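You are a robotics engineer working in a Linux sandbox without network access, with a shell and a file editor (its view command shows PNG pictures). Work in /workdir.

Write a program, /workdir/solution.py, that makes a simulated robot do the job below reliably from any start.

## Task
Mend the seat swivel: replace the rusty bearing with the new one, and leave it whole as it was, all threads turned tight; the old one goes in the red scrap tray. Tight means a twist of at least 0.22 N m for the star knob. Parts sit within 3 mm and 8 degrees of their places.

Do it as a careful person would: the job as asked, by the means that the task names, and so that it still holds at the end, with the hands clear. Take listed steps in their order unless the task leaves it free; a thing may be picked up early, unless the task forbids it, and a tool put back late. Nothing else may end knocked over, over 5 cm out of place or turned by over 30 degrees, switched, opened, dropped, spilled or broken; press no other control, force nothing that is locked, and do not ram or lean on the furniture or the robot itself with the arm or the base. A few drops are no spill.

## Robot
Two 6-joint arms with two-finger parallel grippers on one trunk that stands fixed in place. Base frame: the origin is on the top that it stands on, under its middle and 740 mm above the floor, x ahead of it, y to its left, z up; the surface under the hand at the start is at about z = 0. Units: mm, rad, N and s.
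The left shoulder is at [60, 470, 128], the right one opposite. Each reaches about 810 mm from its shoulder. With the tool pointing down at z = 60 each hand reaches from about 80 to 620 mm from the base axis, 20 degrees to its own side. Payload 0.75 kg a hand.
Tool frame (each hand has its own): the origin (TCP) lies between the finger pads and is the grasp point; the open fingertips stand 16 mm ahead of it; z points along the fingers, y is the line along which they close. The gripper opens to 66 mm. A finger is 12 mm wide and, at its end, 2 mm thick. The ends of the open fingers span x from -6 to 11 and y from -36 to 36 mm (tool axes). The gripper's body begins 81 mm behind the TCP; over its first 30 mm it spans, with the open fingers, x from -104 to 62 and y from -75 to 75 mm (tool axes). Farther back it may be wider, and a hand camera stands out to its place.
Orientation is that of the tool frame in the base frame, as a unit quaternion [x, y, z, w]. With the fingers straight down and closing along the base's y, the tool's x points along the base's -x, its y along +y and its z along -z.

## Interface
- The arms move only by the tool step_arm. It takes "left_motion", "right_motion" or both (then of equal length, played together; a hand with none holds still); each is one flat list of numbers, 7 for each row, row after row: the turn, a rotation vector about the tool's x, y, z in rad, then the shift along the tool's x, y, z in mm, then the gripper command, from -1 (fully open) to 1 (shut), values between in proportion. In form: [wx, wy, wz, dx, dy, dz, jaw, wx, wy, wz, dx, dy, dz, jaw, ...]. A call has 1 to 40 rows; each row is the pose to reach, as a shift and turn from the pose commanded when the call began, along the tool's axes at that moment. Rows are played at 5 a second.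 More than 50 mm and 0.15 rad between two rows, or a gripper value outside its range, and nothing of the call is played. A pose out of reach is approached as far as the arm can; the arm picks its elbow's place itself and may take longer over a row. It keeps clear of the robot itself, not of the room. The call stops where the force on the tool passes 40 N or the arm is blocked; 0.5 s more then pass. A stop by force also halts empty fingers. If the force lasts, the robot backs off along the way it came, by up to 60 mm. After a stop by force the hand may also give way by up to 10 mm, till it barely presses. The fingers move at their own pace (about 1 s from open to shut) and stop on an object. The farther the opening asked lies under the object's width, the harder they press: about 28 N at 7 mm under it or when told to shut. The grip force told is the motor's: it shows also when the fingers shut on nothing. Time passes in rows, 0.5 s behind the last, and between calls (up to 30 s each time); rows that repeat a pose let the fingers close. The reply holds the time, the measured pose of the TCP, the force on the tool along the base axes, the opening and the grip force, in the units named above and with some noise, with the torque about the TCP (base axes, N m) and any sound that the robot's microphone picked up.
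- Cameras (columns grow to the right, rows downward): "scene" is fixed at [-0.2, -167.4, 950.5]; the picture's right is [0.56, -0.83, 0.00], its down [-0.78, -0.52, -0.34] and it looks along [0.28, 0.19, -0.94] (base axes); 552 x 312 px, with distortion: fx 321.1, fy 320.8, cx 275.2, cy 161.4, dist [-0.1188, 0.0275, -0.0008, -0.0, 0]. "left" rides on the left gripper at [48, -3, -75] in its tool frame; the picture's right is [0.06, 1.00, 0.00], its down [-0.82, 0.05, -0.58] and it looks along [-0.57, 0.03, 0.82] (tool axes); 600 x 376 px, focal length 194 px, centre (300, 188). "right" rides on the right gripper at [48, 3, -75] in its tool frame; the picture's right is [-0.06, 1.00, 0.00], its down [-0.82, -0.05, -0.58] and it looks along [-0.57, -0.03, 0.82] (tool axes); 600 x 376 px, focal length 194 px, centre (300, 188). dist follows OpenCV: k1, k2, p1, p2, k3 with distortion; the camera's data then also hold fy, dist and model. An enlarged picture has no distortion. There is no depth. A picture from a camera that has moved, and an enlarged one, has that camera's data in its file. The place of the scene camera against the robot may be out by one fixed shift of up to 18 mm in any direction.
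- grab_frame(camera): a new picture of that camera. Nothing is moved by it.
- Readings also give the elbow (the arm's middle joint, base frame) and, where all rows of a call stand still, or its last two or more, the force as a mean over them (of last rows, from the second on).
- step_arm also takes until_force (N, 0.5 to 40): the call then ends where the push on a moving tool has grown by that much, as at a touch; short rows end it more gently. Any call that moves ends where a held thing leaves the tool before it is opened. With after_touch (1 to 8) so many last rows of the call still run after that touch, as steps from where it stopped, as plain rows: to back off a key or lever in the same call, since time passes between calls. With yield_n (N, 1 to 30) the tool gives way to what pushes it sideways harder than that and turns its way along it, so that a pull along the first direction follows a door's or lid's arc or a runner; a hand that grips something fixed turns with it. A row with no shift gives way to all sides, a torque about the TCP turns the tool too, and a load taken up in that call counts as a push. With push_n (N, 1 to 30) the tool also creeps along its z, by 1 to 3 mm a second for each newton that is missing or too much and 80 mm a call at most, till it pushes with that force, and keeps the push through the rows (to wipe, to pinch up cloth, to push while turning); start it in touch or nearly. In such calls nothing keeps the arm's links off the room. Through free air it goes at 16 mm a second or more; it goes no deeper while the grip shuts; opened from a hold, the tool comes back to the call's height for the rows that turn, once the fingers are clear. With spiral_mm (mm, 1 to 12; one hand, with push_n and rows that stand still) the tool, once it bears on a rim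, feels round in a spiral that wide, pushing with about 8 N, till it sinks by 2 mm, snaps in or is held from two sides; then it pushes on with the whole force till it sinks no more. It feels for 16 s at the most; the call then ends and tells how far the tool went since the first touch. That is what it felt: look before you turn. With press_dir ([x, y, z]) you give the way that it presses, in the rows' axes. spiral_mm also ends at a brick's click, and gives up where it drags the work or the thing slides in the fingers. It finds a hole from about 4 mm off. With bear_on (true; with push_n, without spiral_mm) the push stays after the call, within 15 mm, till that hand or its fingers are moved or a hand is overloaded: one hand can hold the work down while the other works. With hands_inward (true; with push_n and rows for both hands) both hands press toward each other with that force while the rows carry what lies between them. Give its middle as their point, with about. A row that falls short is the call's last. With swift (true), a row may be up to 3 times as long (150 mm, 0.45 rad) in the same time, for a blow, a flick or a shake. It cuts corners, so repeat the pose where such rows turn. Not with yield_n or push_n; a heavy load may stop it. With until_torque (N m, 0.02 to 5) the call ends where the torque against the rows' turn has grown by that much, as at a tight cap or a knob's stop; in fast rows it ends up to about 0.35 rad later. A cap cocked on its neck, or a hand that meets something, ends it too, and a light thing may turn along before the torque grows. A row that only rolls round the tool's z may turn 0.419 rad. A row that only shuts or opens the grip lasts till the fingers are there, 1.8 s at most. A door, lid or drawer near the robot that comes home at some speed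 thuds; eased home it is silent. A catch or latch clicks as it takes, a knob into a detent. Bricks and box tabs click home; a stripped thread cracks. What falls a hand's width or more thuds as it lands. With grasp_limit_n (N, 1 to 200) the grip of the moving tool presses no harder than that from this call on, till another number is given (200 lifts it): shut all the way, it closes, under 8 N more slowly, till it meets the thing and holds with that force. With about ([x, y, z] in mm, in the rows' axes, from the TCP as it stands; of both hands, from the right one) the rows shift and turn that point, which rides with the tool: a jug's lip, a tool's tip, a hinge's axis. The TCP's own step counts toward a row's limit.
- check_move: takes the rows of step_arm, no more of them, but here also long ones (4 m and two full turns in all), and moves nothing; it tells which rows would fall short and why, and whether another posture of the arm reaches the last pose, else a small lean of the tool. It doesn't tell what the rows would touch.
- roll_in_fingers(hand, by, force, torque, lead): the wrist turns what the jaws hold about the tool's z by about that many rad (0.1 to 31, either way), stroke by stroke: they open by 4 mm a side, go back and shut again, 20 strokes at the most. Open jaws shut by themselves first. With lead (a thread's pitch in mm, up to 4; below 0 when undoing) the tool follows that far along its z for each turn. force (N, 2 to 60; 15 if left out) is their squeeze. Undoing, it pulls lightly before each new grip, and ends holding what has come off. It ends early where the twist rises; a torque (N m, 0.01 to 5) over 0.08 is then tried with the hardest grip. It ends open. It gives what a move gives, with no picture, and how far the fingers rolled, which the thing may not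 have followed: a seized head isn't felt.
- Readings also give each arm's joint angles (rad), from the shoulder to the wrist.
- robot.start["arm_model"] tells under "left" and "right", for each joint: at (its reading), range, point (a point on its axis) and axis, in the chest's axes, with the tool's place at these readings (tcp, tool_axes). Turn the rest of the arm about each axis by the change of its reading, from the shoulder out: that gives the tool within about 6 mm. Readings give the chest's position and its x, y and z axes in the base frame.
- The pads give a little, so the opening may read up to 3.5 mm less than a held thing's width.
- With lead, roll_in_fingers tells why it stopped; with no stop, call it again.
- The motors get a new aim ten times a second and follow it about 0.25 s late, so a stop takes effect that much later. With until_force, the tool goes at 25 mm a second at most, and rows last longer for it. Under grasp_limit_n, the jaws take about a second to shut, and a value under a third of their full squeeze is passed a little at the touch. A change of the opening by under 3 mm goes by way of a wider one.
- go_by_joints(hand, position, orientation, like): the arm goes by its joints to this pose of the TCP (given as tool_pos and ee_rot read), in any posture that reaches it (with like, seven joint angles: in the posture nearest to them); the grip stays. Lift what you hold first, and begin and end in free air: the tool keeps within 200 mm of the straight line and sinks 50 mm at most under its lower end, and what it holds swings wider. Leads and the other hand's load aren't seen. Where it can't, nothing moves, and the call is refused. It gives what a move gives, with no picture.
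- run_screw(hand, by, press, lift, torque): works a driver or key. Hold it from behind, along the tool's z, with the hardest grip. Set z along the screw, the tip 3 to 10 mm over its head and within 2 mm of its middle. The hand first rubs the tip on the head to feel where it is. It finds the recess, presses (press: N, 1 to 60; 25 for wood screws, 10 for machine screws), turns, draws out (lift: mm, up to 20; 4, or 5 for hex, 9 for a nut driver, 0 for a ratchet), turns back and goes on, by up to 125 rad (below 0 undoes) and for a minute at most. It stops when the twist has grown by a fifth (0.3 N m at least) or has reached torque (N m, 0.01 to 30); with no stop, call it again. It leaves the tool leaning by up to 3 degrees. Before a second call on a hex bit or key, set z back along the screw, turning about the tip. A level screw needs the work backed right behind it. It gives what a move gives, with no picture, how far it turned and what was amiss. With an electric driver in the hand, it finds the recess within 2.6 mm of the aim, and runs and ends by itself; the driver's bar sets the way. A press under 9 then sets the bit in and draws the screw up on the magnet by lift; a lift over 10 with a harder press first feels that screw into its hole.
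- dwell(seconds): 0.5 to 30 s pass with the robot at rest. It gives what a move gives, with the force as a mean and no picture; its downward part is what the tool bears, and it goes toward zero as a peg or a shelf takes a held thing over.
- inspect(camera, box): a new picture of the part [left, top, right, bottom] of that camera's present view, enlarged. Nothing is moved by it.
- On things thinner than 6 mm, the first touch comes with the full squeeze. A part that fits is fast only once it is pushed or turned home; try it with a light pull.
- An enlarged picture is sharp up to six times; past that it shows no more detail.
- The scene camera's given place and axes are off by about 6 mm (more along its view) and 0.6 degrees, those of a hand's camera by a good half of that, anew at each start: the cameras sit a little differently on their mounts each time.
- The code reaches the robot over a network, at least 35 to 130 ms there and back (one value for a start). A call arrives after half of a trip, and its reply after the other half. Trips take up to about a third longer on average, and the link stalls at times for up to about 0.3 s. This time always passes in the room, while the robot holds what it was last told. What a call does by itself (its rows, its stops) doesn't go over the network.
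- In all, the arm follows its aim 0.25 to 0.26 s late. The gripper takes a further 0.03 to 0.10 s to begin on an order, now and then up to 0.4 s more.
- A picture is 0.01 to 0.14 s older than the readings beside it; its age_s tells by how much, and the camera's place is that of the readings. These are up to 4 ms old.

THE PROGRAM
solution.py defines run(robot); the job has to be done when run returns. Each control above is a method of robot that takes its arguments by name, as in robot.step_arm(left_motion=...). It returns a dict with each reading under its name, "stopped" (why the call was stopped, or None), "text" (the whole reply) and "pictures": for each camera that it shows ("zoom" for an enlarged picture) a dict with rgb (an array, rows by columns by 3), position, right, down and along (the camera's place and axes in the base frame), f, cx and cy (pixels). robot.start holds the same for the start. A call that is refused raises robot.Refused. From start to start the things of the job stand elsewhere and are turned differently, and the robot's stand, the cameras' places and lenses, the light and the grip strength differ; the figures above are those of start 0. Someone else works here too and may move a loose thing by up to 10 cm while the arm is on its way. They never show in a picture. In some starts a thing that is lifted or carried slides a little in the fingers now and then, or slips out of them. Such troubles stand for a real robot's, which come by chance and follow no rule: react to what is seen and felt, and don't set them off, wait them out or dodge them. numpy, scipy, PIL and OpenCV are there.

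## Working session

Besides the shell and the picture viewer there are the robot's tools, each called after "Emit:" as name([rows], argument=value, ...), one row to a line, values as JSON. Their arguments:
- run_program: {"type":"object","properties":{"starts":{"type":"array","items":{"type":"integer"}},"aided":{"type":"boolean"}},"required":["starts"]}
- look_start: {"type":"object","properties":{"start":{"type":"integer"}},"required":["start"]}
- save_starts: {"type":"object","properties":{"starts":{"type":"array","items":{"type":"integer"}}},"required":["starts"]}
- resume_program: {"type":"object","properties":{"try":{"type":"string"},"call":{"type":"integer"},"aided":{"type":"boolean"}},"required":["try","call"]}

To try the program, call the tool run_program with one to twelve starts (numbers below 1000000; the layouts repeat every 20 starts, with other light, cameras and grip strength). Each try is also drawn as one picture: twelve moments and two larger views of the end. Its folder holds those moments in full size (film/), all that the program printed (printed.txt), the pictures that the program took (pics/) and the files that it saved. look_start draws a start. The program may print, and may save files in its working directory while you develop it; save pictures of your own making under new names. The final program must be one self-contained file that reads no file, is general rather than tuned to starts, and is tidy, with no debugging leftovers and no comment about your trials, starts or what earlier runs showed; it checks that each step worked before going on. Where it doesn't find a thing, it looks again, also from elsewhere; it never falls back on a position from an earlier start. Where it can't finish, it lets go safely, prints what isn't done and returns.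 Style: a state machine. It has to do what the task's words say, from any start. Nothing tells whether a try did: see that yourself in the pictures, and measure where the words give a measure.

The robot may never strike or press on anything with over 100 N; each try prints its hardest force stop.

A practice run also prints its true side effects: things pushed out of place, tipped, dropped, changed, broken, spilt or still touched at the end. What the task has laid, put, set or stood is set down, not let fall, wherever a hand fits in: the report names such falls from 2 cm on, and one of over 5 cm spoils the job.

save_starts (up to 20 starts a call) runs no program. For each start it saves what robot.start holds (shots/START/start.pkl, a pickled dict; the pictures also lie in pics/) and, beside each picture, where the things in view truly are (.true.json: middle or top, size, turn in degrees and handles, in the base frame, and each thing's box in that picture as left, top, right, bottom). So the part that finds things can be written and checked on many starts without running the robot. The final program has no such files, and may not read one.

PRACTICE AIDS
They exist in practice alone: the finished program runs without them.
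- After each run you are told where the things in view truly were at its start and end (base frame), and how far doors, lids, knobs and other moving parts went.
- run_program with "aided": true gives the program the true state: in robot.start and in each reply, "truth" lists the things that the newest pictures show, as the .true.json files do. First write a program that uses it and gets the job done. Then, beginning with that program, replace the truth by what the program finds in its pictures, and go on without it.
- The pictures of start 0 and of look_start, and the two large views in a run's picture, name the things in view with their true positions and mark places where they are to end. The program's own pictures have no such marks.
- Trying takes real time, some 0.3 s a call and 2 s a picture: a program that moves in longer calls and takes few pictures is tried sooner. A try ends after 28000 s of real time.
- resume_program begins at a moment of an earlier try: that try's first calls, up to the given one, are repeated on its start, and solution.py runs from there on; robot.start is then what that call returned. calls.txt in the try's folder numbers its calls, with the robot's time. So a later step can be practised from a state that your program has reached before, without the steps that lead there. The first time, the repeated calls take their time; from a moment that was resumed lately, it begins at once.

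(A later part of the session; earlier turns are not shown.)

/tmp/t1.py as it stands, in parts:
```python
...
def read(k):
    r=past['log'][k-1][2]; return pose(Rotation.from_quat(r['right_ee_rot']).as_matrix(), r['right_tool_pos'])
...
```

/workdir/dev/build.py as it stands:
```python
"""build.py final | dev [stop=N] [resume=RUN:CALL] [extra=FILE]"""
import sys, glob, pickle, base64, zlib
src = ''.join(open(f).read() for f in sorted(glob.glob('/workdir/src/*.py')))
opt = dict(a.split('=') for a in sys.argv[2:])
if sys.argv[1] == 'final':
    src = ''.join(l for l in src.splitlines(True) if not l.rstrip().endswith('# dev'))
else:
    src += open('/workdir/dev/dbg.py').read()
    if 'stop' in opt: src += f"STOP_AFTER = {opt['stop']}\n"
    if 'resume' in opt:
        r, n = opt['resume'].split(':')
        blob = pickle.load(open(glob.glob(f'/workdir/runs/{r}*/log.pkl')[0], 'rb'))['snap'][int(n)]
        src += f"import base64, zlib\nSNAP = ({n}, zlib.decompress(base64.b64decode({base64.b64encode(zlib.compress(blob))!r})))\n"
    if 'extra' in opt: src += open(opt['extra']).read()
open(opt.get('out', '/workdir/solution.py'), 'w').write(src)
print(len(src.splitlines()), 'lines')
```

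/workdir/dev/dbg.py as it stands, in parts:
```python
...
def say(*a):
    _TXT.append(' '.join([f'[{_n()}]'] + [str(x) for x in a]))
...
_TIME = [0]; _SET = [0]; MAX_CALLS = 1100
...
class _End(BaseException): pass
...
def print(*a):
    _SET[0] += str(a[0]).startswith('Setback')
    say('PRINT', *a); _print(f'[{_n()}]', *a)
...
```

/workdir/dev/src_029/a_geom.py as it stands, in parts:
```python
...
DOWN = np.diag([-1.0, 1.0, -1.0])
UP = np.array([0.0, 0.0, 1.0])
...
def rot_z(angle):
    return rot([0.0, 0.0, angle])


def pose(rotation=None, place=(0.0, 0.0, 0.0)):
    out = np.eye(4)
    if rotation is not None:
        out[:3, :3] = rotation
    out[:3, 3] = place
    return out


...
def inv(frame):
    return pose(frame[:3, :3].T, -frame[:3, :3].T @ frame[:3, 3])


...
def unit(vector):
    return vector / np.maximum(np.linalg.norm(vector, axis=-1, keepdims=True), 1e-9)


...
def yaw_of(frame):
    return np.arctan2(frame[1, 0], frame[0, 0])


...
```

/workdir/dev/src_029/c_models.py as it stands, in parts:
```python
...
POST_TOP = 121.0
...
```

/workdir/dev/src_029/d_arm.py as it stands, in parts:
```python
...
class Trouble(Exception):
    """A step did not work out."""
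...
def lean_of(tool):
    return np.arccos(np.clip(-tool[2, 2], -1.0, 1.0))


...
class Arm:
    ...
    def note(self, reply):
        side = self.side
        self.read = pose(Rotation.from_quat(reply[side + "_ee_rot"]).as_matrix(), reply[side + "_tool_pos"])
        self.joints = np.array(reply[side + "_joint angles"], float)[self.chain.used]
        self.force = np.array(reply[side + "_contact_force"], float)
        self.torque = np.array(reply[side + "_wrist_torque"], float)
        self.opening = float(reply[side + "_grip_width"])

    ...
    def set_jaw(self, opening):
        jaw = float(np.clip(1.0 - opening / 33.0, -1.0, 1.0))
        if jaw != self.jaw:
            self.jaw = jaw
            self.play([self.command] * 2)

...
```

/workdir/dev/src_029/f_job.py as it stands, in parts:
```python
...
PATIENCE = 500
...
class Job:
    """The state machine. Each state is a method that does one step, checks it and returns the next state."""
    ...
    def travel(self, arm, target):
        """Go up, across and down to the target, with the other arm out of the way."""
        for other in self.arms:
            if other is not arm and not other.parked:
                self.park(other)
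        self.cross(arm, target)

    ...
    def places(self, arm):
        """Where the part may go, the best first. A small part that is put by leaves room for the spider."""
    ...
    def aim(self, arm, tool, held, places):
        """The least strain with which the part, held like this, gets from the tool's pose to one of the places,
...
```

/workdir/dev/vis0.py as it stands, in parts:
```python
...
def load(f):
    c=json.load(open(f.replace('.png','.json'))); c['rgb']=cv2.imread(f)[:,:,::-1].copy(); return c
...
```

```bash
cd /workdir; python - <<'E'
import glob, pickle, re, numpy as np
np.set_printoptions(precision=0, suppress=True)
for f in sorted(glob.glob('runs/*/say.txt')):
    t=open(f).read().split('\n')
    st=None
    for i,l in enumerate(t):
        if 'STATE' in l: st=l
        if 'left the tool' in l or 'no longer in the fingers' in l:
            n=int(l[1:l.index(']')])
            try:
                P=pickle.load(open(f.replace('say.txt','log.pkl'),'rb')); r=P['log'][n-1-P.get('base',0)][2]
                side='left' if ' left t' in st else 'right'
                pos=np.array(r.get(side+'_tool_pos',[0,0,0]))
            except Exception as e: pos=e
            print(f[5:-8], st, pos, '|', t[-3][-60:] if len(t)>3 else '')
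E
```

```text
011_start1 [247] STATE carry new bearing post left t 333.5 [431. 153. 125.] | [582] PRINT The swivel is mended.
011_start1 [373] STATE carry brass collar post right t 480.3 [167. -86. 139.] | [582] PRINT The swivel is mended.
011_start17 [379] STATE lift star knob post right t 492.5 [ 231. -167.   42.] | [529] PRINT The swivel is mended.
011_start9 [158] STATE carry brass collar table right t 213.9 [212. -77. 162.] | [206] END
012_start12 [396] STATE carry star knob post right t 552.6 [ 230. -264.  130.] | [798] END
012_start4 [255] STATE lay rusty bearing table left t 347.2 [180.  84.  41.] | [2637] END
012_start4 [714] STATE lay rusty bearing table left t 918.5 [202.  84.  34.] | [2637] END
012_start4 [810] STATE lay rusty bearing table left t 1043.4 [200.  84.  40.] | [2637] END
012_start4 [1046] STATE lift rusty bearing table left t 1340.6 [217. 110.  35.] | [2637] END
012_start4 [1760] STATE lay rusty bearing table left t 2205.6 [223. 104.  40.] | [2637] END
012_start4 [2032] STATE lay rusty bearing table left t 2537.0 [222. 104.  40.] | [2637] END
012_start4 [2636] STATE carry rusty bearing table left t 3271.7 [221. 108.  97.] | [2637] END
012_start9 [239] STATE lift rusty bearing table right t 335.2 [ 104. -246.   41.] | [2141] END
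012_start9 [355] STATE lift rusty bearing table right t 471.7 [ 104. -246.   48.] | [2141] END
012_start9 [409] STATE lift rusty bearing table right t 534.1 [ 104. -246.   42.] | [2141] END
012_start9 [720] STATE lift rusty bearing table right t 891.8 [ 105. -244.   42.] | [2141] END
012_start9 [987] STATE carry rusty bearing table right t 1197.9 [ 103. -243.  100.] | [2141] END
012_start9 [2139] STATE lift rusty bearing table right t 2502.4 [ 104. -245.   46.] | [2141] END
013_start12 [446] STATE line_up star knob post right t 682.2 [370. -27. 142.] | [604] PRINT left to do: []
016_start28 [349] STATE carry brass collar post left t 485.2 [170.   3. 131.] | [527] PRINT The swivel is mended.
016_start37 [160] STATE carry brass collar table right t 237.2 [ 259. -267.  169.] | [574] END
018_start37 [415] STATE lift brass collar post right t 592.9 [ 156. -259.   40.] | [607] PRINT left to do: []
021_start20 [588] STATE carry star knob table left t 863.3 [185. 174. 176.] | [632] END
024_start11 [128] STATE carry star knob table right t 178.1 [364. -14. 186.] | [304] END
024_start41 [193] STATE carry spider table right t 277.2 [ 184. -167.  124.] | [483] PRINT The swivel is mended.
024_start42 [210] STATE lift rusty bearing tray right t 302.4 [347. -10. 140.] | [522] PRINT The swivel is mended.
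024_start43 [152] STATE carry brass collar table left t 206.4 [219. -34. 160.] | [530] PRINT The swivel is mended.
024_start48 [202] STATE lift spider table left t 292.7 [350.  40. 150.] | [522] PRINT The swivel is mended.
024_start50 [283] STATE lift spider post left t 393.0 [157. 150.  49.] | [500] PRINT The swivel is mended.
024_start53 [208] STATE lift rusty bearing tray right t 293.2 [350.  31. 163.] | [537] PRINT The swivel is mended.
025_start62 [300] STATE lift spider post right t 410.1 [ 173. -125.   49.] | [521] PRINT The swivel is mended.
027_start72 [184] STATE lift brass collar table right t 277.6 [351. -14. 152.] | [569] PRINT The swivel is mended.
027_start76 [162] STATE lift brass collar table left t 214.9 [348.  48. 158.] | [822] END
029_start86 [179] STATE carry brass collar table right t 271.4 [175.  39. 169.] | [601] PRINT The swivel is mended.
029_start94 [238] STATE carry rusty bearing tray right t 354.1 [ 352. -255.  173.] | [555] PRINT The swivel is mended.
```

```bash
cd /workdir; grep -l HOOK dev/*.py /tmp/*.py v/*.py 2>/dev/null; for f in $(grep -l HOOK dev/*.py /tmp/*.py 2>/dev/null | grep -v -e dbg -e replay_src); do echo "== $f"; head -40 $f; done | head -120; cat dev/ed.py; ls runs | tail -70 | tr '\n' ' '
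```

```text
dev/dbg.py
/tmp/e1.py
/tmp/replay_src.py
/tmp/x_strip.py
/tmp/x_tip.py
/tmp/x_trans.py
== /tmp/e1.py
import sys; sys.path.insert(0,'dev'); from ed import *
sub('/workdir/src/a_geom.py', "import cv2\n", "from copy import copy\n\nimport cv2\n")
between(C, 'class Thing:', 'def stand_edges', '''class Thing:
    """A loose thing: its colour and shape, and its pose when it was last seen.

    `tints` bounds the logarithms of its red over green and of its green over blue. A picture must show the share
    `proof` of its outlines.
    """

    def __init__(self, name, tints, shape, proof=0.78):
        self.name, self.tints, self.proof = name, np.array(tints), proof
        self.frame, self.tip, self.fallen = None, 0.0, False
        self.take_shape(*shape)

    def take_shape(self, bodies, holes, edges, level, period):
        """`level` is the height of the outline that it is known by from above, and `period` the turn after which it
        looks the same (0 if it is round)."""
        self.bodies, self.holes, self.edges, self.level, self.period = bodies, holes, edges, level, period
        self.points = np.concatenate([skin(body) for body in bodies] + bodies)
        self.radius = np.linalg.norm(self.points[:, :2], axis=1).max()
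        self.height = self.points[:, 2].max()

    def forms(self):
        """The thing in each way that it may lie."""
        return [self]

    def plan(self, yaw, cell):
        """Its shape from above, as a mask with rows along x."""
        half = int(self.radius / cell) + 4
        out = np.zeros((2 * half + 1, 2 * half + 1), np.uint8)
        for shapes, value in ((self.bodies, 255), (self.holes, 0)):
            for shape in shapes:
                corners = np.round(16 * ((shape @ rot_z(yaw).T)[:, 1::-1] / cell + half)).astype(np.int32)
                cv2.fillConvexPoly(out, cv2.convexHull(corners), value, cv2.LINE_AA, 4)
        return out.astype(np.float32)

    def has_colour(self, colours):
        colours = np.maximum(colours, 4.0)
        tint = np.log(colours[..., :2] / colours[..., 1:])
        return ((tint > self.tints[:, 0]) & (tint < self.tints[:, 1])).all(-1)
== /tmp/x_strip.py
def HOOK(job, name):
    def go():
        arm = job.arm
        for k in range(60):
            arm.roll(0.04)
            say('curve', round(arm.rolled, 3), round(arm.twist, 3), round(arm.opening, 1), round(arm.push,1))
            if arm.twist > 1.3: break
        job.let_go(); arm.rise(170)
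        job.sight(arm); job.check(arm, job.knob, job.knob.frame, 4, 0.6)
        say('knob', (inv(job.stand) @ job.knob.frame)[:3, 3], np.degrees(yaw_of(job.knob.frame)))
    return go
== /tmp/x_tip.py
_choose, _places = Job.choose, Job.places
TODO = [('knob', np.pi / 2), ('knob', np.pi)]
FORCED = []
def places(self, arm): return FORCED[:] or _places(self, arm)
def choose(self):
    FORCED.clear()
    if TODO:
        part, tip = getattr(self, TODO[0][0]), TODO[0][1]
        if abs(part.tip - tip) < 0.01:
            TODO.pop(0); say('TIPPED', part.name, tip)
            return self.choose
        part.fallen = True
        spot = np.array([140.0, 190.0, 0.0])
        if np.linalg.norm(part.frame[:2, 3] - spot[:2]) > 40:
            FORCED.append(spot); self.part, self.bound = part, 'table'
            if self.plan(): return self.approach
            say('NO MOVE'); FORCED.clear()
        swing = part.tip - tip
        arm = self.arms[0]
        if not part.tip:
            part.frame = part.frame @ pose(rot_z(2 * np.pi / 5 * round(wrap(arm.heading(part.frame[:3, 3]) + np.pi / 2 - yaw_of(part.frame)) / (2 * np.pi / 5)))); part.period = 2 * np.pi
        part.leans = 0.555 * swing, -0.445 * swing, -0.555 * swing, 0.445 * swing
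        if part is self.knob and not part.tip: part.pinch = 17.0
        self.rig = part.placed(part.tip) @ inv(part.placed(tip)), tip
        part.righting, part.next_tip = self.rig
        self.part, self.bound = part, 'upright'
        if not self.plan(): say('NO PLAN'); TODO.pop(0); part.lie(part.tip); return self.choose
        return self.approach2
    return _choose(self)
def approach2(self):
    arm, part = self.arm, self.part
    arm.set_jaw(open_for(part))
    for gap in (60, 20):
        self.travel(arm, lifted(part.frame @ self.grip, gap))
        f, t = part.frame, part.tip; self.recognise(arm, part, f); part.lie(t); part.frame = pose(f[:3, :3], part.frame[:3, 3])
    part.righting, part.next_tip = self.rig
    return self.grasp
Job.choose, Job.approach2, Job.places = choose, approach2, places
def HOOK(job, name): return job.choose
== /tmp/x_trans.py
def HOOK(job, name):
    def go():
        arm = job.arm
        out = unit((job.stand[:3, 3] - arm.chain.shoulder) * [1, 1, 0])
        def series(tag, n=7):
            shots = []
            for k in range(n):
                shots.append((arm.robot.grab_frame(camera=arm.side)["pictures"][arm.side], arm.read, arm.joints, _TIME[0], arm.tool))
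                arm.note(arm.robot.dwell(seconds=0.5))
            bodies = [apply(inv(job.stand) @ part.frame, body) for part in job.stack for body in part.bodies]
            for data, read, joints, t, tool in shots:
                p = Picture(data); p.white, p.camera = arm.white, tool @ arm.mount
                p.hand = [apply(inv(arm.mount), b) for b in finger_bodies(arm.opening) + finger_roots(arm.opening)]
                fit = match_stand(p, job.stand, bodies, 0.6)
                if fit is None: say('EXP', tag, t, 'none'); continue
                e = difference(job.stand @ inv(fit.frame) @ inv(arm.mount), read)
                say('EXP', tag, t, read[:3, 3], joints, np.degrees(e[:3]), e[3:])
        def at(back, z): return arm.pointing(job.stand[:3, 3] - back * out + z * UP)
        arm.go(at(60, 190)); series('A0')
        arm.go(at(25, 185)); series('B')
        arm.go(at(8, 178)); series('C')
        arm.go(at(60, 200)); series('A1')
        arm.go(at(8, 178), 5.0); series('Cslow')
        arm.go(at(150, 240)); series('far')
    return go
C,D,E,F,B='/workdir/src/c_models.py','/workdir/src/d_arm.py','/workdir/src/e_see.py','/workdir/src/f_job.py','/workdir/src/b_fit.py'
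def sub(f, a, b, n=1):
    s=open(f).read(); assert s.count(a)>=1, (f,a); assert n==0 or s.count(a)==n,(f,a,s.count(a)); open(f,'w').write(s.replace(a,b))
def between(f, a, b, new):
    s=open(f).read(); i=s.index(a); j=s.index(b,i+1) if b else len(s); open(f,'w').write(s[:i]+new+s[j:])
014_start12 015_start12 016_start11 016_start12 016_start20 016_start23 016_start25 016_start26 016_start28 016_start30 016_start33 016_start37 016_start4 016_start9 017_start11 018_start37 019_start20 020_start20 021_start20 022_start20 023_start20 024_start11 024_start37 024_start41 024_start42 024_start43 024_start45 024_start46 024_start47 024_start48 024_start50 024_start53 024_start54 025_start11 025_start46 025_start51 025_start55 025_start56 025_start57 025_start58 025_start59 025_start60 025_start62 025_start64 025_start69 027_start11 027_start64 027_start71 027_start72 027_start73 027_start74 027_start75 027_start76 027_start78 027_start80 027_start83 027_start85 028_start76 029_start103 029_start86 029_start87 029_start88 029_start89 029_start90 029_start91 029_start92 029_start94 029_start96 029_start97 029_start99 
```

```bash
cd /workdir; cat > dev/x_drop.py <<'E'
# practice only: open the fingers at random places over the stand or the tray's rim, to rehearse finding the part again
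_carry, _init, _enter = Job.carry, Job.__init__, enter
RIG = {}
def __init__(self, robot):
    _init(self, robot)
    RIG['rng'] = rng = np.random.default_rng(int(np.asarray(robot.start['pictures']['left']['rgb'], np.int64).sum()))
    order = ['star knob', 'brass collar', 'spider', 'rusty bearing']
    first = rng.choice(4, p=FIRST)
    RIG['left'] = {name: DROPS * (k >= first) for k, name in enumerate(order)}
    RIG['since'] = 0
def carry(self):
    arm, part, rng = self.arm, self.part, RIG['rng']
    self.patience = PATIENCE
    if RIG['left'].get(part.name, 0) > 0 and not part.tip and lean_of(arm.tool @ self.held @ pose(DOWN)) < 0.3 and _TIME[0] < 1100:
        RIG['left'][part.name] -= 1
        strain, goal = self.aim(arm, arm.tool, self.held, self.places(arm))
        if goal is not None:
            way = unit((goal - self.stand)[:3, 3] * [1, 1, 0]) @ rot_z(rng.uniform(-0.4, 0.4))
            d = rng.uniform(12, 150 if part is self.spider else 105)
            place = self.stand[:3, 3] + d * way
            if part is self.old and rng.random() < 0.35:
                d = -rng.uniform(35, 85); place = self.tray.frame[:3, 3] * [1, 1, 0] + d * way
            yaw = yaw_of(goal) + rng.uniform(-0.4, 0.4)
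            self.travel(arm, pose(rot_z(yaw), place + (POST_TOP + 16 + rng.uniform(0, 15)) * UP) @ inv(self.held))
            arm.set_jaw(arm.opening + 8)
            arm.note(arm.robot.dwell(seconds=0.5))
            print('DROP', part.name, round(d), (inv(self.stand) @ arm.tool @ self.held)[:3, 3].round())
            RIG['since'] = _SET[0] + 1
            raise Trouble('dropped')
    return _carry(self)
def enter(job, state):
    if _SET[0] - RIG.get('since', 0) > 3 or (_TIME[0] > 1100 or not any(RIG['left'].values())) and state.__name__ == 'lay': raise _End()
    _enter(job, state)
Job.carry, Job.__init__ = carry, __init__
FIRST, DROPS, MAX_CALLS = [0.15, 0.2, 0.4, 0.25], 4, 1500
E
python dev/build.py dev extra=dev/x_drop.py
```

```text
1863 lines
```

Emit:
run_program(starts=[86,87,88,89,90,91,92,94,96,97,99,103])

```text
start 86: the program ran to its end; ended at 844 s after 495 calls; force stops 0; side effects: none; picture: runs/030_start86/film.png
truly, at the start (base frame, mm): new bearing middle [363.0, 293.0, 8.0], turned -117.0 degrees; seat spider middle [349.0, -11.0, 86.0], turned -90.0 degrees; brass collar middle [349.0, -11.0, 105.0], turned -90.0 degrees; star knob middle [349.0, -12.0, 121.0], turned -90.0 degrees; rusty bearing middle [349.0, -11.0, 64.0], turned -90.0 degrees; scrap top [330.0, -266.0, 4.0], turned -102.0 degrees; swivel stand middle [349.0, -11.0, 60.0], turned -90.0 degrees; red scrap tray middle [330.0, -266.0, 15.0], turned -102.0 degrees; yellow duster middle [278.0, 478.0, 25.0], its own corners [[383.0, 517.0, 5.0], [331.0, 433.0, 29.0], [223.0, 416.0, 39.0], [223.0, 545.0, 61.0]], 21% lying open; cloth tub middle [389.0, 474.0, 40.0], turned -90.0 degrees; leaflet middle [617.0, -23.0, 133.0], turned -87.0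 degrees; green cloth middle [478.0, 483.0, 34.0], its own corners [[509.0, 479.0, 5.0], [455.0, 398.0, 7.0], [545.0, 405.0, 53.0], [495.0, 580.0, 62.0]], 26% lying open
truly, at the end (base frame, mm): new bearing middle [363.0, 293.0, 8.0], turned -117.0 degrees; seat spider middle [265.0, -1.0, 28.0], turned -79.0 degrees; brass collar middle [205.0, -255.0, 5.0], turned -93.0 degrees; star knob middle [173.0, 48.0, 12.0], turned -103.0 degrees; rusty bearing middle [350.0, -11.0, 64.0], turned -91.0 degrees; scrap top [330.0, -266.0, 4.0], turned -102.0 degrees; red scrap tray middle [330.0, -266.0, 15.0], turned -102.0 degrees; swivel stand middle [349.0, -11.0, 60.0], turned -90.0 degrees; orange t-shirt middle [406.0, -629.0, 44.0], its own corners (two of the hem, then the upper outer ends) [[414.0, -723.0, 3.0], [388.0, -619.0, 2.0], [533.0, -710.0, 12.0], [347.0, -697.0, 1.0]], the middle of its top edge [438.0, -519.0, 4.0], 12% lying open; cloth tub middle [389.0, 474.0, 40.0], turned -90.0 degrees
[219] DROP spider 67 [-65. -10. 140.]
[219] Setback: dropped
[288] Setback: the spider is not to be seen
[357] Setback: the spider is not to be seen
[426] Setback: the spider is not to be seen
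[495] Setback: the spider is not to be seen
[495] real 1500 cpu 318 sim 839.0 pics 191

start 87: the program ran to its end; ended at 815 s after 531 calls; force stops 0; side effects: sw rusty was dropped, not set down; picture: runs/030_start87/film.png
truly, at the start (base frame, mm): new bearing middle [356.0, 173.0, 8.0], turned -56.0 degrees; seat spider middle [349.0, -11.0, 86.0], turned -90.0 degrees; brass collar middle [349.0, -11.0, 105.0], turned -90.0 degrees; star knob middle [349.0, -12.0, 121.0], turned -90.0 degrees; rusty bearing middle [349.0, -11.0, 64.0], turned -90.0 degrees; scrap top [384.0, -261.0, 4.0], turned -60.0 degrees; swivel stand middle [349.0, -11.0, 60.0], turned -90.0 degrees; red scrap tray middle [384.0, -261.0, 15.0], turned -60.0 degrees; leaflet middle [619.0, -30.0, 133.0], turned -85.0 degrees
truly, at the end (base frame, mm): new bearing middle [350.0, -12.0, 64.0], turned -72.0 degrees; seat spider middle [350.0, -11.0, 86.0], turned -90.0 degrees; brass collar middle [349.0, -12.0, 105.0], turned -101.0 degrees; star knob middle [351.0, -11.0, 121.0], turned 20.0 degrees; rusty bearing middle [387.0, -194.0, 8.0], turned -153.0 degrees; scrap top [410.0, -292.0, 4.0], turned -72.0 degrees; yellow duster middle [278.0, 478.0, 25.0], its own corners [[383.0, 517.0, 5.0], [330.0, 433.0, 29.0], [223.0, 416.0, 39.0], [223.0, 545.0, 61.0]], 21% lying open; red scrap tray middle [410.0, -292.0, 15.0], turned -72.0 degrees; cloth tub middle [389.0, 474.0, 40.0], turned -90.0 degrees; green cloth middle [478.0, 483.0, 34.0], its own corners [[509.0, 480.0, 5.0], [454.0, 398.0, 7.0], [545.0, 405.0, 53.0], [494.0, 580.0, 62.0]], 26% lying open; orange t-shirt middle [407.0, -629.0, 44.0], its own corners (two of the hem, then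 the upper outer ends) [[414.0, -723.0, 3.0], [388.0, -618.0, 2.0], [533.0, -709.0, 12.0], [347.0, -697.0, 1.0]], the middle of its top edge [438.0, -519.0, 4.0], 12% lying open; swivel stand middle [349.0, -11.0, 60.0], turned -90.0 degrees
[247] DROP rusty bearing -79 [  13. -160.  146.]
[247] Setback: dropped
[531] The swivel is mended.
[531] real 816 cpu 55 sim 815.0 pics 114

start 88: the program ran to its end; ended at 836 s after 496 calls; force stops 0; side effects: none; picture: runs/030_start88/film.png
truly, at the start (base frame, mm): new bearing middle [385.0, 182.0, 8.0], turned -11.0 degrees; seat spider middle [349.0, 39.0, 86.0], turned -90.0 degrees; brass collar middle [349.0, 39.0, 105.0], turned -90.0 degrees; star knob middle [349.0, 38.0, 121.0], turned -90.0 degrees; rusty bearing middle [349.0, 39.0, 64.0], turned -90.0 degrees; scrap top [318.0, -246.0, 4.0], turned -62.0 degrees; swivel stand middle [349.0, 39.0, 60.0], turned -90.0 degrees; red scrap tray middle [318.0, -246.0, 15.0], turned -62.0 degrees; leaflet middle [629.0, 13.0, 133.0], turned -91.0 degrees
truly, at the end (base frame, mm): new bearing middle [385.0, 182.0, 8.0], turned -11.0 degrees; seat spider middle [292.0, 130.0, 30.0], turned -48.0 degrees; brass collar middle [205.0, 102.0, 5.0], turned 138.0 degrees; star knob middle [64.0, 24.0, 12.0], turned -165.0 degrees; rusty bearing middle [349.0, 39.0, 64.0], turned -90.0 degrees; scrap top [318.0, -246.0, 4.0], turned -62.0 degrees; red scrap tray middle [318.0, -246.0, 15.0], turned -62.0 degrees; yellow duster middle [278.0, 528.0, 25.0], its own corners [[383.0, 567.0, 5.0], [331.0, 483.0, 29.0], [223.0, 466.0, 39.0], [223.0, 595.0, 61.0]], 21% lying open; cloth tub middle [389.0, 524.0, 40.0], turned -90.0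 degrees; swivel stand middle [349.0, 39.0, 60.0], turned -90.0 degrees; green cloth middle [478.0, 533.0, 34.0], its own corners [[509.0, 529.0, 5.0], [455.0, 448.0, 7.0], [545.0, 455.0, 53.0], [495.0, 630.0, 62.0]], 26% lying open
[131] DROP star knob 51 [-51.   2. 148.]
[131] Setback: dropped
[168] DROP brass collar 98 [-96.  -4. 149.]
[168] Setback: dropped
[186] DROP brass collar 69 [-66.  20. 150.]
[186] Setback: dropped
[230] DROP spider 100 [-57.  82. 145.]
[230] Setback: dropped
[297] Setback: the spider is not to be seen
[363] Setback: the spider is not to be seen
[429] Setback: the spider is not to be seen
[496] Setback: the spider is not to be seen
[496] real 1479 cpu 342 sim 832.1 pics 214

start 89: the program ran to its end; ended at 789 s after 484 calls; force stops 0; side effects: none; picture: runs/030_start89/film.png
truly, at the start (base frame, mm): new bearing middle [239.0, 138.0, 8.0], turned -140.0 degrees; seat spider middle [349.0, -11.0, 86.0], turned -90.0 degrees; brass collar middle [349.0, -11.0, 105.0], turned -90.0 degrees; star knob middle [349.0, -12.0, 121.0], turned -90.0 degrees; rusty bearing middle [349.0, -11.0, 64.0], turned -90.0 degrees; scrap top [318.0, -282.0, 4.0], turned -109.0 degrees; swivel stand middle [349.0, -11.0, 60.0], turned -90.0 degrees; red scrap tray middle [318.0, -282.0, 15.0], turned -109.0 degrees; leaflet middle [624.0, 12.0, 133.0], turned -92.0 degrees
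truly, at the end (base frame, mm): new bearing middle [239.0, 138.0, 8.0], turned -140.0 degrees; seat spider middle [234.0, -91.0, 22.0], turned -88.0 degrees; brass collar middle [196.0, -259.0, 5.0], turned -96.0 degrees; star knob middle [170.0, 40.0, 12.0], turned -100.0 degrees; rusty bearing middle [349.0, -11.0, 64.0], turned -90.0 degrees; scrap top [318.0, -282.0, 4.0], turned -109.0 degrees; red scrap tray middle [318.0, -282.0, 15.0], turned -109.0 degrees; swivel stand middle [349.0, -11.0, 60.0], turned -90.0 degrees; yellow duster middle [278.0, 478.0, 25.0], its own corners [[383.0, 517.0, 5.0], [331.0, 433.0, 29.0], [223.0, 416.0, 39.0], [223.0, 545.0, 61.0]], 21% lying open; orange t-shirt middle [406.0, -629.0, 44.0], its own corners (two of the hem, then the upper outer ends) [[414.0, -723.0, 3.0], [388.0, -619.0, 2.0], [533.0, -710.0, 12.0], [347.0, -697.0, 1.0]], the middle of its top edge [438.0, -519.0, 4.0], 12% lying open; cloth tub middle [389.0, 474.0, 40.0], turned -90.0 degrees; yoke jig middle [657.0, -411.0, 59.0], turned -90.0 degrees
[193] Setback: the arm was stopped
[216] DROP spider 108 [-92. -58. 147.]
[216] Setback: dropped
[283] Setback: the spider is not to be seen
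[350] Setback: the spider is not to be seen
[417] Setback: the spider is not to be seen
[484] Setback: the spider is not to be seen
[484] real 1431 cpu 298 sim 784.2 pics 189

start 90: the program ran to its end; ended at 468 s after 375 calls; force stops 0; side effects: sw rusty was dropped, not set down; picture: runs/030_start90/film.png
truly, at the start (base frame, mm): new bearing middle [277.0, 287.0, 8.0], turned 125.0 degrees; seat spider middle [349.0, 39.0, 86.0], turned -90.0 degrees; brass collar middle [349.0, 39.0, 105.0], turned -90.0 degrees; star knob middle [349.0, 38.0, 121.0], turned -90.0 degrees; rusty bearing middle [349.0, 39.0, 64.0], turned -90.0 degrees; scrap top [317.0, -230.0, 4.0], turned -79.0 degrees; swivel stand middle [349.0, 39.0, 60.0], turned -90.0 degrees; red scrap tray middle [317.0, -230.0, 15.0], turned -79.0 degrees; leaflet middle [629.0, 45.0, 133.0], turned -96.0 degrees; yellow duster middle [278.0, 528.0, 25.0], its own corners [[382.0, 567.0, 5.0], [330.0, 483.0, 29.0], [223.0, 466.0, 39.0], [223.0, 595.0, 61.0]], 21% lying open; cloth tub middle [389.0, 524.0, 40.0], turned -90.0 degrees
truly, at the end (base frame, mm): new bearing middle [278.0, 288.0, 8.0], turned 125.0 degrees; seat spider middle [237.0, 195.0, 14.0], turned 147.0 degrees; brass collar middle [280.0, 16.0, 14.0], turned -93.0 degrees; star knob middle [358.0, 239.0, 14.0], turned -59.0 degrees; rusty bearing middle [340.0, -51.0, 20.0], turned -110.0 degrees; scrap top [317.0, -230.0, 4.0], turned -79.0 degrees; red scrap tray middle [317.0, -230.0, 15.0], turned -79.0 degrees; swivel stand middle [349.0, 39.0, 60.0], turned -90.0 degrees; yellow duster middle [278.0, 528.0, 25.0], its own corners [[382.0, 567.0, 5.0], [330.0, 483.0, 29.0],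 [223.0, 466.0, 39.0], [223.0, 595.0, 61.0]], 21% lying open; cloth tub middle [389.0, 524.0, 40.0], turned -90.0 degrees; green cloth middle [478.0, 533.0, 34.0], its own corners [[509.0, 530.0, 5.0], [454.0, 448.0, 7.0], [545.0, 455.0, 53.0], [494.0, 630.0, 62.0]], 26% lying open; leaflet middle [629.0, 45.0, 133.0], turned -96.0 degrees
[193] DROP brass collar 81 [-81.  -0. 151.]
[193] Setback: dropped
[214] DROP spider 14 [ -8.   9. 147.]
[214] Setback: dropped
[250] DROP brass collar 71 [-61.  36. 139.]
[250] Setback: dropped
[276] DROP rusty bearing 58 [-10. -57. 154.]
[276] Setback: dropped
[325] Setback: no hand can get at the rusty bearing
[350] Setback: no hand can get at the rusty bearing
[374] Setback: no hand can get at the rusty bearing
[375] Setback: no hand can get at the rusty bearing
[375] real 701 cpu 94 sim 467.1 pics 166

start 91: the program ran to its end; ended at 818 s after 542 calls; force stops 0; side effects: sw rusty was dropped, not set down; picture: runs/030_start91/film.png
truly, at the start (base frame, mm): new bearing middle [246.0, 164.0, 8.0], turned -126.0 degrees; seat spider middle [349.0, -11.0, 86.0], turned -90.0 degrees; brass collar middle [349.0, -11.0, 105.0], turned -90.0 degrees; star knob middle [349.0, -12.0, 121.0], turned -90.0 degrees; rusty bearing middle [349.0, -11.0, 64.0], turned -90.0 degrees; scrap top [382.0, -239.0, 4.0], turned -74.0 degrees; swivel stand middle [349.0, -11.0, 60.0], turned -90.0 degrees; red scrap tray middle [382.0, -239.0, 15.0], turned -74.0 degrees; leaflet middle [622.0, -9.0, 133.0], turned -91.0 degrees
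truly, at the end (base frame, mm): new bearing middle [349.0, -12.0, 64.0], turned -126.0 degrees; seat spider middle [350.0, -11.0, 86.0], turned -90.0 degrees; brass collar middle [349.0, -10.0, 105.0], turned -96.0 degrees; star knob middle [350.0, -10.0, 121.0], turned 23.0 degrees; rusty bearing middle [374.0, -205.0, 12.0], turned -123.0 degrees; scrap top [382.0, -239.0, 4.0], turned -74.0 degrees; yellow duster middle [278.0, 478.0, 25.0], its own corners [[383.0, 517.0, 5.0], [330.0, 433.0, 29.0], [223.0, 416.0, 39.0], [223.0, 545.0, 61.0]], 21% lying open; red scrap tray middle [382.0, -239.0, 15.0], turned -74.0 degrees; cloth tub middle [389.0, 474.0, 40.0], turned -90.0 degrees; green cloth middle [478.0, 483.0, 34.0], its own corners [[509.0, 480.0, 5.0], [454.0, 398.0, 7.0], [545.0, 405.0, 53.0], [494.0, 580.0, 62.0]], 26% lying open; swivel stand middle [349.0, -11.0, 60.0], turned -90.0 degrees; orange t-shirt middle [407.0, -629.0, 44.0], its own corners (two of the hem, then the upper outer ends) [[414.0, -723.0, 3.0], [388.0, -618.0, 2.0], [533.0, -709.0, 12.0], [347.0, -697.0, 1.0]], the middle of its top edge [438.0, -519.0, 4.0], 12% lying open
[259] DROP rusty bearing -43 [  30. -193.  152.]
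[259] Setback: dropped
[542] The swivel is mended.
[542] real 832 cpu 57 sim 817.6 pics 124

start 92: the program ran to its end; ended at 366 s after 265 calls; force stops 0; side effects: sw rusty was dropped, not set down; picture: runs/030_start92/film.png
truly, at the start (base frame, mm): new bearing middle [326.0, 144.0, 8.0], turned -174.0 degrees; seat spider middle [349.0, -11.0, 86.0], turned -90.0 degrees; brass collar middle [349.0, -11.0, 105.0], turned -90.0 degrees; star knob middle [349.0, -12.0, 121.0], turned -90.0 degrees; rusty bearing middle [349.0, -11.0, 64.0], turned -90.0 degrees; scrap top [364.0, -230.0, 4.0], turned -88.0 degrees; red scrap tray middle [364.0, -230.0, 15.0], turned -88.0 degrees; swivel stand middle [349.0, -11.0, 60.0], turned -90.0 degrees; leaflet middle [614.0, -15.0, 133.0], turned -95.0 degrees
truly, at the end (base frame, mm): new bearing middle [326.0, 144.0, 8.0], turned -174.0 degrees; seat spider middle [204.0, -59.0, 14.0], turned -90.0 degrees; brass collar middle [326.0, -132.0, 5.0], turned 73.0 degrees; star knob middle [28.0, 124.0, 19.0], turned 78.0 degrees; rusty bearing middle [372.0, -276.0, 12.0], turned -100.0 degrees; scrap top [365.0, -244.0, 4.0], turned -89.0 degrees; red scrap tray middle [365.0, -244.0, 15.0], turned -89.0 degrees; swivel stand middle [349.0, -11.0, 60.0], turned -90.0 degrees; yellow duster middle [278.0, 478.0, 25.0], its own corners [[383.0, 517.0, 5.0], [330.0, 433.0, 29.0], [223.0, 416.0, 39.0], [223.0, 545.0, 61.0]], 21% lying open; cloth tub middle [389.0, 474.0, 40.0], turned -90.0 degrees; leaflet middle [614.0, -15.0, 133.0], turned -95.0 degrees; green cloth middle [478.0, 483.0, 34.0], its own corners [[509.0, 480.0, 5.0], [454.0, 398.0, 7.0], [545.0, 405.0, 53.0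], [494.0, 580.0, 62.0]], 26% lying open; yoke jig middle [657.0, -411.0, 59.0], turned -90.0 degrees
[192] DROP brass collar 63 [-18. -58. 145.]
[192] Setback: dropped
[213] DROP spider 148 [-137.  -57.  142.]
[213] Setback: dropped
[231] DROP brass collar 84 [-31. -76. 141.]
[231] Setback: dropped
[258] DROP rusty bearing -52 [  16. -169.  139.]
[258] Setback: dropped
[262] Setback: no hand can get at the rusty bearing
[263] Setback: no hand can get at the rusty bearing
[264] Setback: no hand can get at the rusty bearing
[265] Setback: no hand can get at the rusty bearing
[265] real 369 cpu 33 sim 364.7 pics 70

start 94: the program ran to its end; ended at 757 s after 446 calls; force stops 0; side effects: none; picture: runs/030_start94/film.png
truly, at the start (base frame, mm): new bearing middle [308.0, 147.0, 8.0], turned 9.0 degrees; seat spider middle [349.0, -11.0, 86.0], turned -90.0 degrees; brass collar middle [349.0, -11.0, 105.0], turned -90.0 degrees; star knob middle [349.0, -12.0, 121.0], turned -90.0 degrees; rusty bearing middle [349.0, -11.0, 64.0], turned -90.0 degrees; scrap top [354.0, -272.0, 4.0], turned -105.0 degrees; swivel stand middle [349.0, -11.0, 60.0], turned -90.0 degrees; red scrap tray middle [354.0, -272.0, 15.0], turned -105.0 degrees; leaflet middle [623.0, -42.0, 133.0], turned -96.0 degrees
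truly, at the end (base frame, mm): new bearing middle [308.0, 147.0, 8.0], turned 9.0 degrees; seat spider middle [298.0, -46.0, 72.0], turned -82.0 degrees; brass collar middle [282.0, -50.0, 14.0], turned -92.0 degrees; star knob middle [225.0, -1.0, 12.0], turned -43.0 degrees; rusty bearing middle [349.0, -11.0, 64.0], turned -90.0 degrees; scrap top [354.0, -272.0, 4.0], turned -105.0 degrees; red scrap tray middle [354.0, -272.0, 15.0], turned -105.0 degrees; swivel stand middle [349.0, -11.0, 60.0], turned -90.0 degrees; yellow duster middle [278.0, 478.0, 25.0], its own corners [[383.0, 517.0, 5.0], [330.0, 433.0, 29.0], [223.0, 416.0, 39.0], [223.0, 545.0, 61.0]], 21% lying open; orange t-shirt middle [407.0, -629.0, 44.0], its own corners (two of the hem, then the upper outer ends) [[414.0, -723.0, 3.0], [388.0, -618.0, 2.0], [533.0, -709.0, 12.0], [347.0, -697.0, 1.0]], the middle of its top edge [438.0, -519.0, 4.0], 12% lying open; cloth tub middle [389.0, 474.0, 40.0], turned -90.0 degrees; yoke jig middle [657.0, -411.0, 59.0], turned -90.0 degrees
[149] DROP star knob 37 [-36.  -9. 151.]
[149] Setback: dropped
[181] Setback: the arm was stopped
[207] DROP spider 28 [-23. -15. 142.]
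[207] Setback: dropped
[266] Setback: the spider is not to be seen
[326] Setback: the spider is not to be seen
[386] Setback: the spider is not to be seen
[446] Setback: the spider is not to be seen
[446] real 1289 cpu 254 sim 752.0 pics 165

start 96: the program ran to its end; ended at 809 s after 520 calls; force stops 0; side effects: none; picture: runs/030_start96/film.png
truly, at the start (base frame, mm): new bearing middle [266.0, 201.0, 8.0], turned 63.0 degrees; seat spider middle [349.0, 39.0, 86.0], turned -90.0 degrees; brass collar middle [349.0, 39.0, 105.0], turned -90.0 degrees; star knob middle [349.0, 38.0, 121.0], turned -90.0 degrees; rusty bearing middle [349.0, 39.0, 64.0], turned -90.0 degrees; scrap top [384.0, -204.0, 4.0], turned -103.0 degrees; swivel stand middle [349.0, 39.0, 60.0], turned -90.0 degrees; red scrap tray middle [384.0, -204.0, 15.0], turned -103.0 degrees; leaflet middle [636.0, 77.0, 133.0], turned -94.0 degrees; yellow duster middle [278.0, 528.0, 25.0], its own corners [[383.0, 567.0, 5.0], [331.0, 483.0, 29.0], [223.0, 466.0, 39.0], [223.0, 595.0, 61.0]], 21% lying open; cloth tub middle [389.0, 524.0, 40.0], turned -90.0 degrees
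truly, at the end (base frame, mm): new bearing middle [266.0, 201.0, 8.0], turned 63.0 degrees; seat spider middle [272.0, 63.0, 60.0], turned -67.0 degrees; brass collar middle [381.0, 297.0, 5.0], turned -45.0 degrees; star knob middle [180.0, 252.0, 12.0], turned -90.0 degrees; rusty bearing middle [349.0, 39.0, 64.0], turned -90.0 degrees; scrap top [384.0, -204.0, 4.0], turned -103.0 degrees; red scrap tray middle [384.0, -204.0, 15.0], turned -103.0 degrees; yellow duster middle [278.0, 528.0, 25.0], its own corners [[383.0, 567.0, 5.0], [331.0, 483.0, 29.0], [223.0, 466.0, 39.0], [223.0, 595.0, 61.0]], 21% lying open; cloth tub middle [389.0, 524.0, 40.0], turned -90.0 degrees; swivel stand middle [349.0, 39.0, 60.0], turned -90.0 degrees; green cloth middle [478.0, 533.0, 34.0], its own corners [[509.0, 529.0, 5.0], [455.0, 448.0, 7.0], [545.0, 455.0, 53.0], [495.0, 630.0, 62.0]], 26% lying open
[174] DROP brass collar 101 [  0. 102. 152.]
[174] Setback: dropped
[192] DROP brass collar 92 [  9.  91. 147.]
[192] Setback: dropped
[210] DROP brass collar 102 [ 25.  99. 151.]
[210] Setback: dropped
[229] DROP brass collar 87 [-27.  83. 146.]
[229] Setback: dropped
[272] DROP spider 71 [-69.  19. 147.]
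[272] Setback: dropped
[334] Setback: the spider is not to be seen
[395] Setback: the spider is not to be seen
[458] Setback: the spider is not to be seen
[520] Setback: the spider is not to be seen
[520] real 1372 cpu 266 sim 804.3 pics 198

start 97: the program ran to its end; ended at 760 s after 472 calls; force stops 0; side effects: none; picture: runs/030_start97/film.png
truly, at the start (base frame, mm): new bearing middle [380.0, 110.0, 8.0], turned 98.0 degrees; seat spider middle [349.0, -11.0, 86.0], turned -90.0 degrees; brass collar middle [349.0, -11.0, 105.0], turned -90.0 degrees; star knob middle [349.0, -12.0, 121.0], turned -90.0 degrees; rusty bearing middle [349.0, -11.0, 64.0], turned -90.0 degrees; scrap top [371.0, -252.0, 4.0], turned -76.0 degrees; red scrap tray middle [371.0, -252.0, 15.0], turned -76.0 degrees; swivel stand middle [349.0, -11.0, 60.0], turned -90.0 degrees; leaflet middle [637.0, 17.0, 133.0], turned -94.0 degrees; yellow duster middle [278.0, 478.0, 25.0], its own corners [[383.0, 517.0, 5.0], [331.0, 433.0, 29.0], [223.0, 416.0, 39.0], [223.0, 545.0, 61.0]], 21% lying open
truly, at the end (base frame, mm): new bearing middle [380.0, 110.0, 8.0], turned 98.0 degrees; seat spider middle [309.0, -95.0, 31.0], turned -106.0 degrees; brass collar middle [366.0, -128.0, 5.0], turned 114.0 degrees; star knob middle [168.0, 1.0, 12.0], turned -104.0 degrees; rusty bearing middle [349.0, -10.0, 64.0], turned -90.0 degrees; scrap top [371.0, -252.0, 4.0], turned -76.0 degrees; red scrap tray middle [371.0, -252.0, 15.0], turned -76.0 degrees; swivel stand middle [349.0, -11.0, 60.0], turned -90.0 degrees; yellow duster middle [278.0, 478.0, 25.0], its own corners [[383.0, 517.0, 5.0], [331.0, 433.0, 29.0], [223.0, 416.0, 39.0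], [223.0, 545.0, 61.0]], 21% lying open; orange t-shirt middle [406.0, -629.0, 44.0], its own corners (two of the hem, then the upper outer ends) [[414.0, -723.0, 3.0], [388.0, -619.0, 2.0], [533.0, -710.0, 12.0], [347.0, -697.0, 1.0]], the middle of its top edge [438.0, -519.0, 4.0], 12% lying open; cloth tub middle [389.0, 474.0, 40.0], turned -90.0 degrees
[182] DROP brass collar 39 [-16. -37. 141.]
[182] Setback: dropped
[217] DROP spider 75 [-42. -64. 145.]
[217] Setback: dropped
[281] Setback: the spider is not to be seen
[344] Setback: the spider is not to be seen
[408] Setback: the spider is not to be seen
[472] Setback: the spider is not to be seen
[472] real 1392 cpu 272 sim 756.1 pics 181

start 99: the program ran to its end; ended at 779 s after 459 calls; force stops 0; side effects: none; picture: runs/030_start99/film.png
truly, at the start (base frame, mm): new bearing middle [345.0, 180.0, 8.0], turned -180.0 degrees; seat spider middle [349.0, 39.0, 86.0], turned -90.0 degrees; brass collar middle [349.0, 39.0, 105.0], turned -90.0 degrees; star knob middle [349.0, 38.0, 121.0], turned -90.0 degrees; rusty bearing middle [349.0, 39.0, 64.0], turned -90.0 degrees; scrap top [343.0, -190.0, 4.0], turned -60.0 degrees; swivel stand middle [349.0, 39.0, 60.0], turned -90.0 degrees; red scrap tray middle [343.0, -190.0, 15.0], turned -60.0 degrees; leaflet middle [645.0, 44.0, 133.0], turned -88.0 degrees
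truly, at the end (base frame, mm): new bearing middle [345.0, 180.0, 8.0], turned -180.0 degrees; seat spider middle [255.0, 101.0, 26.0], turned -26.0 degrees; brass collar middle [169.0, 37.0, 5.0], turned -97.0 degrees; star knob middle [313.0, 276.0, 12.0], turned -74.0 degrees; rusty bearing middle [350.0, 39.0, 64.0], turned -90.0 degrees; scrap top [343.0, -190.0, 4.0], turned -60.0 degrees; red scrap tray middle [343.0, -190.0, 15.0], turned -60.0 degrees; yellow duster middle [278.0, 528.0, 25.0], its own corners [[383.0, 567.0, 5.0], [331.0, 483.0, 29.0], [223.0, 466.0, 39.0], [223.0, 595.0, 61.0]], 21% lying open; cloth tub middle [389.0, 524.0, 40.0], turned -90.0 degrees; swivel stand middle [349.0, 39.0, 60.0], turned -90.0 degrees; green cloth middle [478.0, 533.0, 34.0], its own corners [[509.0, 529.0, 5.0], [455.0, 448.0, 7.0], [545.0, 455.0, 53.0], [495.0, 630.0, 62.0]], 26% lying open
[203] DROP spider 17 [-14.  11. 138.]
[203] Setback: dropped
[267] Setback: the spider is not to be seen
[331] Setback: the spider is not to be seen
[395] Setback: the spider is not to be seen
[459] Setback: the spider is not to be seen
[459] real 1440 cpu 308 sim 774.0 pics 176

start 103: the program ran to its end; ended at 837 s after 459 calls; force stops 0; side effects: none; picture: runs/030_start103/film.png
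truly, at the start (base frame, mm): new bearing middle [429.0, 223.0, 8.0], turned -4.0 degrees; seat spider middle [349.0, -11.0, 86.0], turned -90.0 degrees; brass collar middle [349.0, -11.0, 105.0], turned -90.0 degrees; star knob middle [349.0, -12.0, 121.0], turned -90.0 degrees; rusty bearing middle [349.0, -11.0, 64.0], turned -90.0 degrees; scrap top [316.0, -257.0, 4.0], turned -65.0 degrees; red scrap tray middle [316.0, -257.0, 15.0], turned -65.0 degrees; swivel stand middle [349.0, -11.0, 60.0], turned -90.0 degrees; leaflet middle [631.0, 23.0, 133.0], turned -88.0 degrees; yellow duster middle [278.0, 478.0, 25.0], its own corners [[383.0, 517.0, 5.0], [331.0, 433.0, 29.0], [223.0, 416.0, 39.0], [223.0, 545.0, 61.0]], 21% lying open; cloth tub middle [389.0, 474.0, 40.0], turned -90.0 degrees
truly, at the end (base frame, mm): new bearing middle [429.0, 223.0, 8.0], turned -4.0 degrees; seat spider middle [285.0, -93.0, 31.0], turned -134.0 degrees; brass collar middle [48.0, 198.0, 5.0], turned 137.0 degrees; star knob middle [175.0, -271.0, 12.0], turned -119.0 degrees; rusty bearing middle [349.0, -11.0, 64.0], turned -89.0 degrees; scrap top [316.0, -257.0, 4.0], turned -65.0 degrees; red scrap tray middle [316.0, -257.0, 15.0], turned -65.0 degrees; swivel stand middle [349.0, -11.0, 60.0], turned -90.0 degrees; yellow duster middle [278.0, 478.0, 25.0], its own corners [[383.0, 517.0, 5.0], [331.0, 433.0, 29.0], [223.0, 416.0, 39.0], [223.0, 545.0, 61.0]], 21% lying open; orange t-shirt middle [406.0, -629.0, 44.0], its own corners (two of the hem, then the upper outer ends) [[414.0, -723.0, 3.0], [388.0, -619.0, 2.0], [533.0, -710.0, 12.0], [347.0, -697.0, 1.0]], the middle of its top edge [438.0, -519.0, 4.0], 12% lying open; cloth tub middle [389.0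, 474.0, 40.0], turned -90.0 degrees; yoke jig middle [657.0, -411.0, 59.0], turned -90.0 degrees
[176] DROP brass collar 65 [-54.  36. 144.]
[176] Setback: dropped
[200] DROP spider 25 [-17. -18. 154.]
[200] Setback: dropped
[264] Setback: the spider is not to be seen
[329] Setback: the spider is not to be seen
[394] Setback: the spider is not to be seen
[459] Setback: the spider is not to be seen
[459] real 1463 cpu 305 sim 832.2 pics 175
```

```bash
cd /workdir; ls runs/030_start86/ | head -8; ls runs/030_start86/film; python - <<'E'
import pickle, cv2, numpy as np, glob, re
out=[]
for s in (86,88,89,94,96,97,99,103,90):
    d=f'runs/030_start{s}'
    P=pickle.load(open(d+'/log.pkl','rb')); L=P['log']
    n=[int(l[1:l.index(']')]) for l in open(d+'/say.txt') if 'PRINT DROP' in l][-1]
    k=next(k for k in range(n,len(L)) if L[k][0]=='grab_frame')
    p=list(L[k][2]['pictures'].values())[0]
    im=cv2.imdecode(p['rgb'],1)[:,:,::-1].copy()
    cv2.putText(im,f'{s} c{k+1}',(5,20),0,.7,(0,255,255),2)
    out.append(im)
cv2.imwrite('v/m1.png',np.vstack([np.hstack(out[i:i+3]) for i in (0,3,6)]))
E
```

```text
calls.txt
f0002_001_fingers.jpg
f0003_002_find_stand.jpg
f0005_003_fingers.jpg
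f0006_004_find_stand.jpg
f0011_005_stand.jpg
f0016_006_stand.jpg
f0017_007_spider.jpg
00_0s.png
01_36s.png
02_74s.png
03_97s.png
04_139s.png
05_195s.png
06_274s.png
07_382s.png
08_529s.png
09_622s.png
10_731s.png
11_844s.png
```

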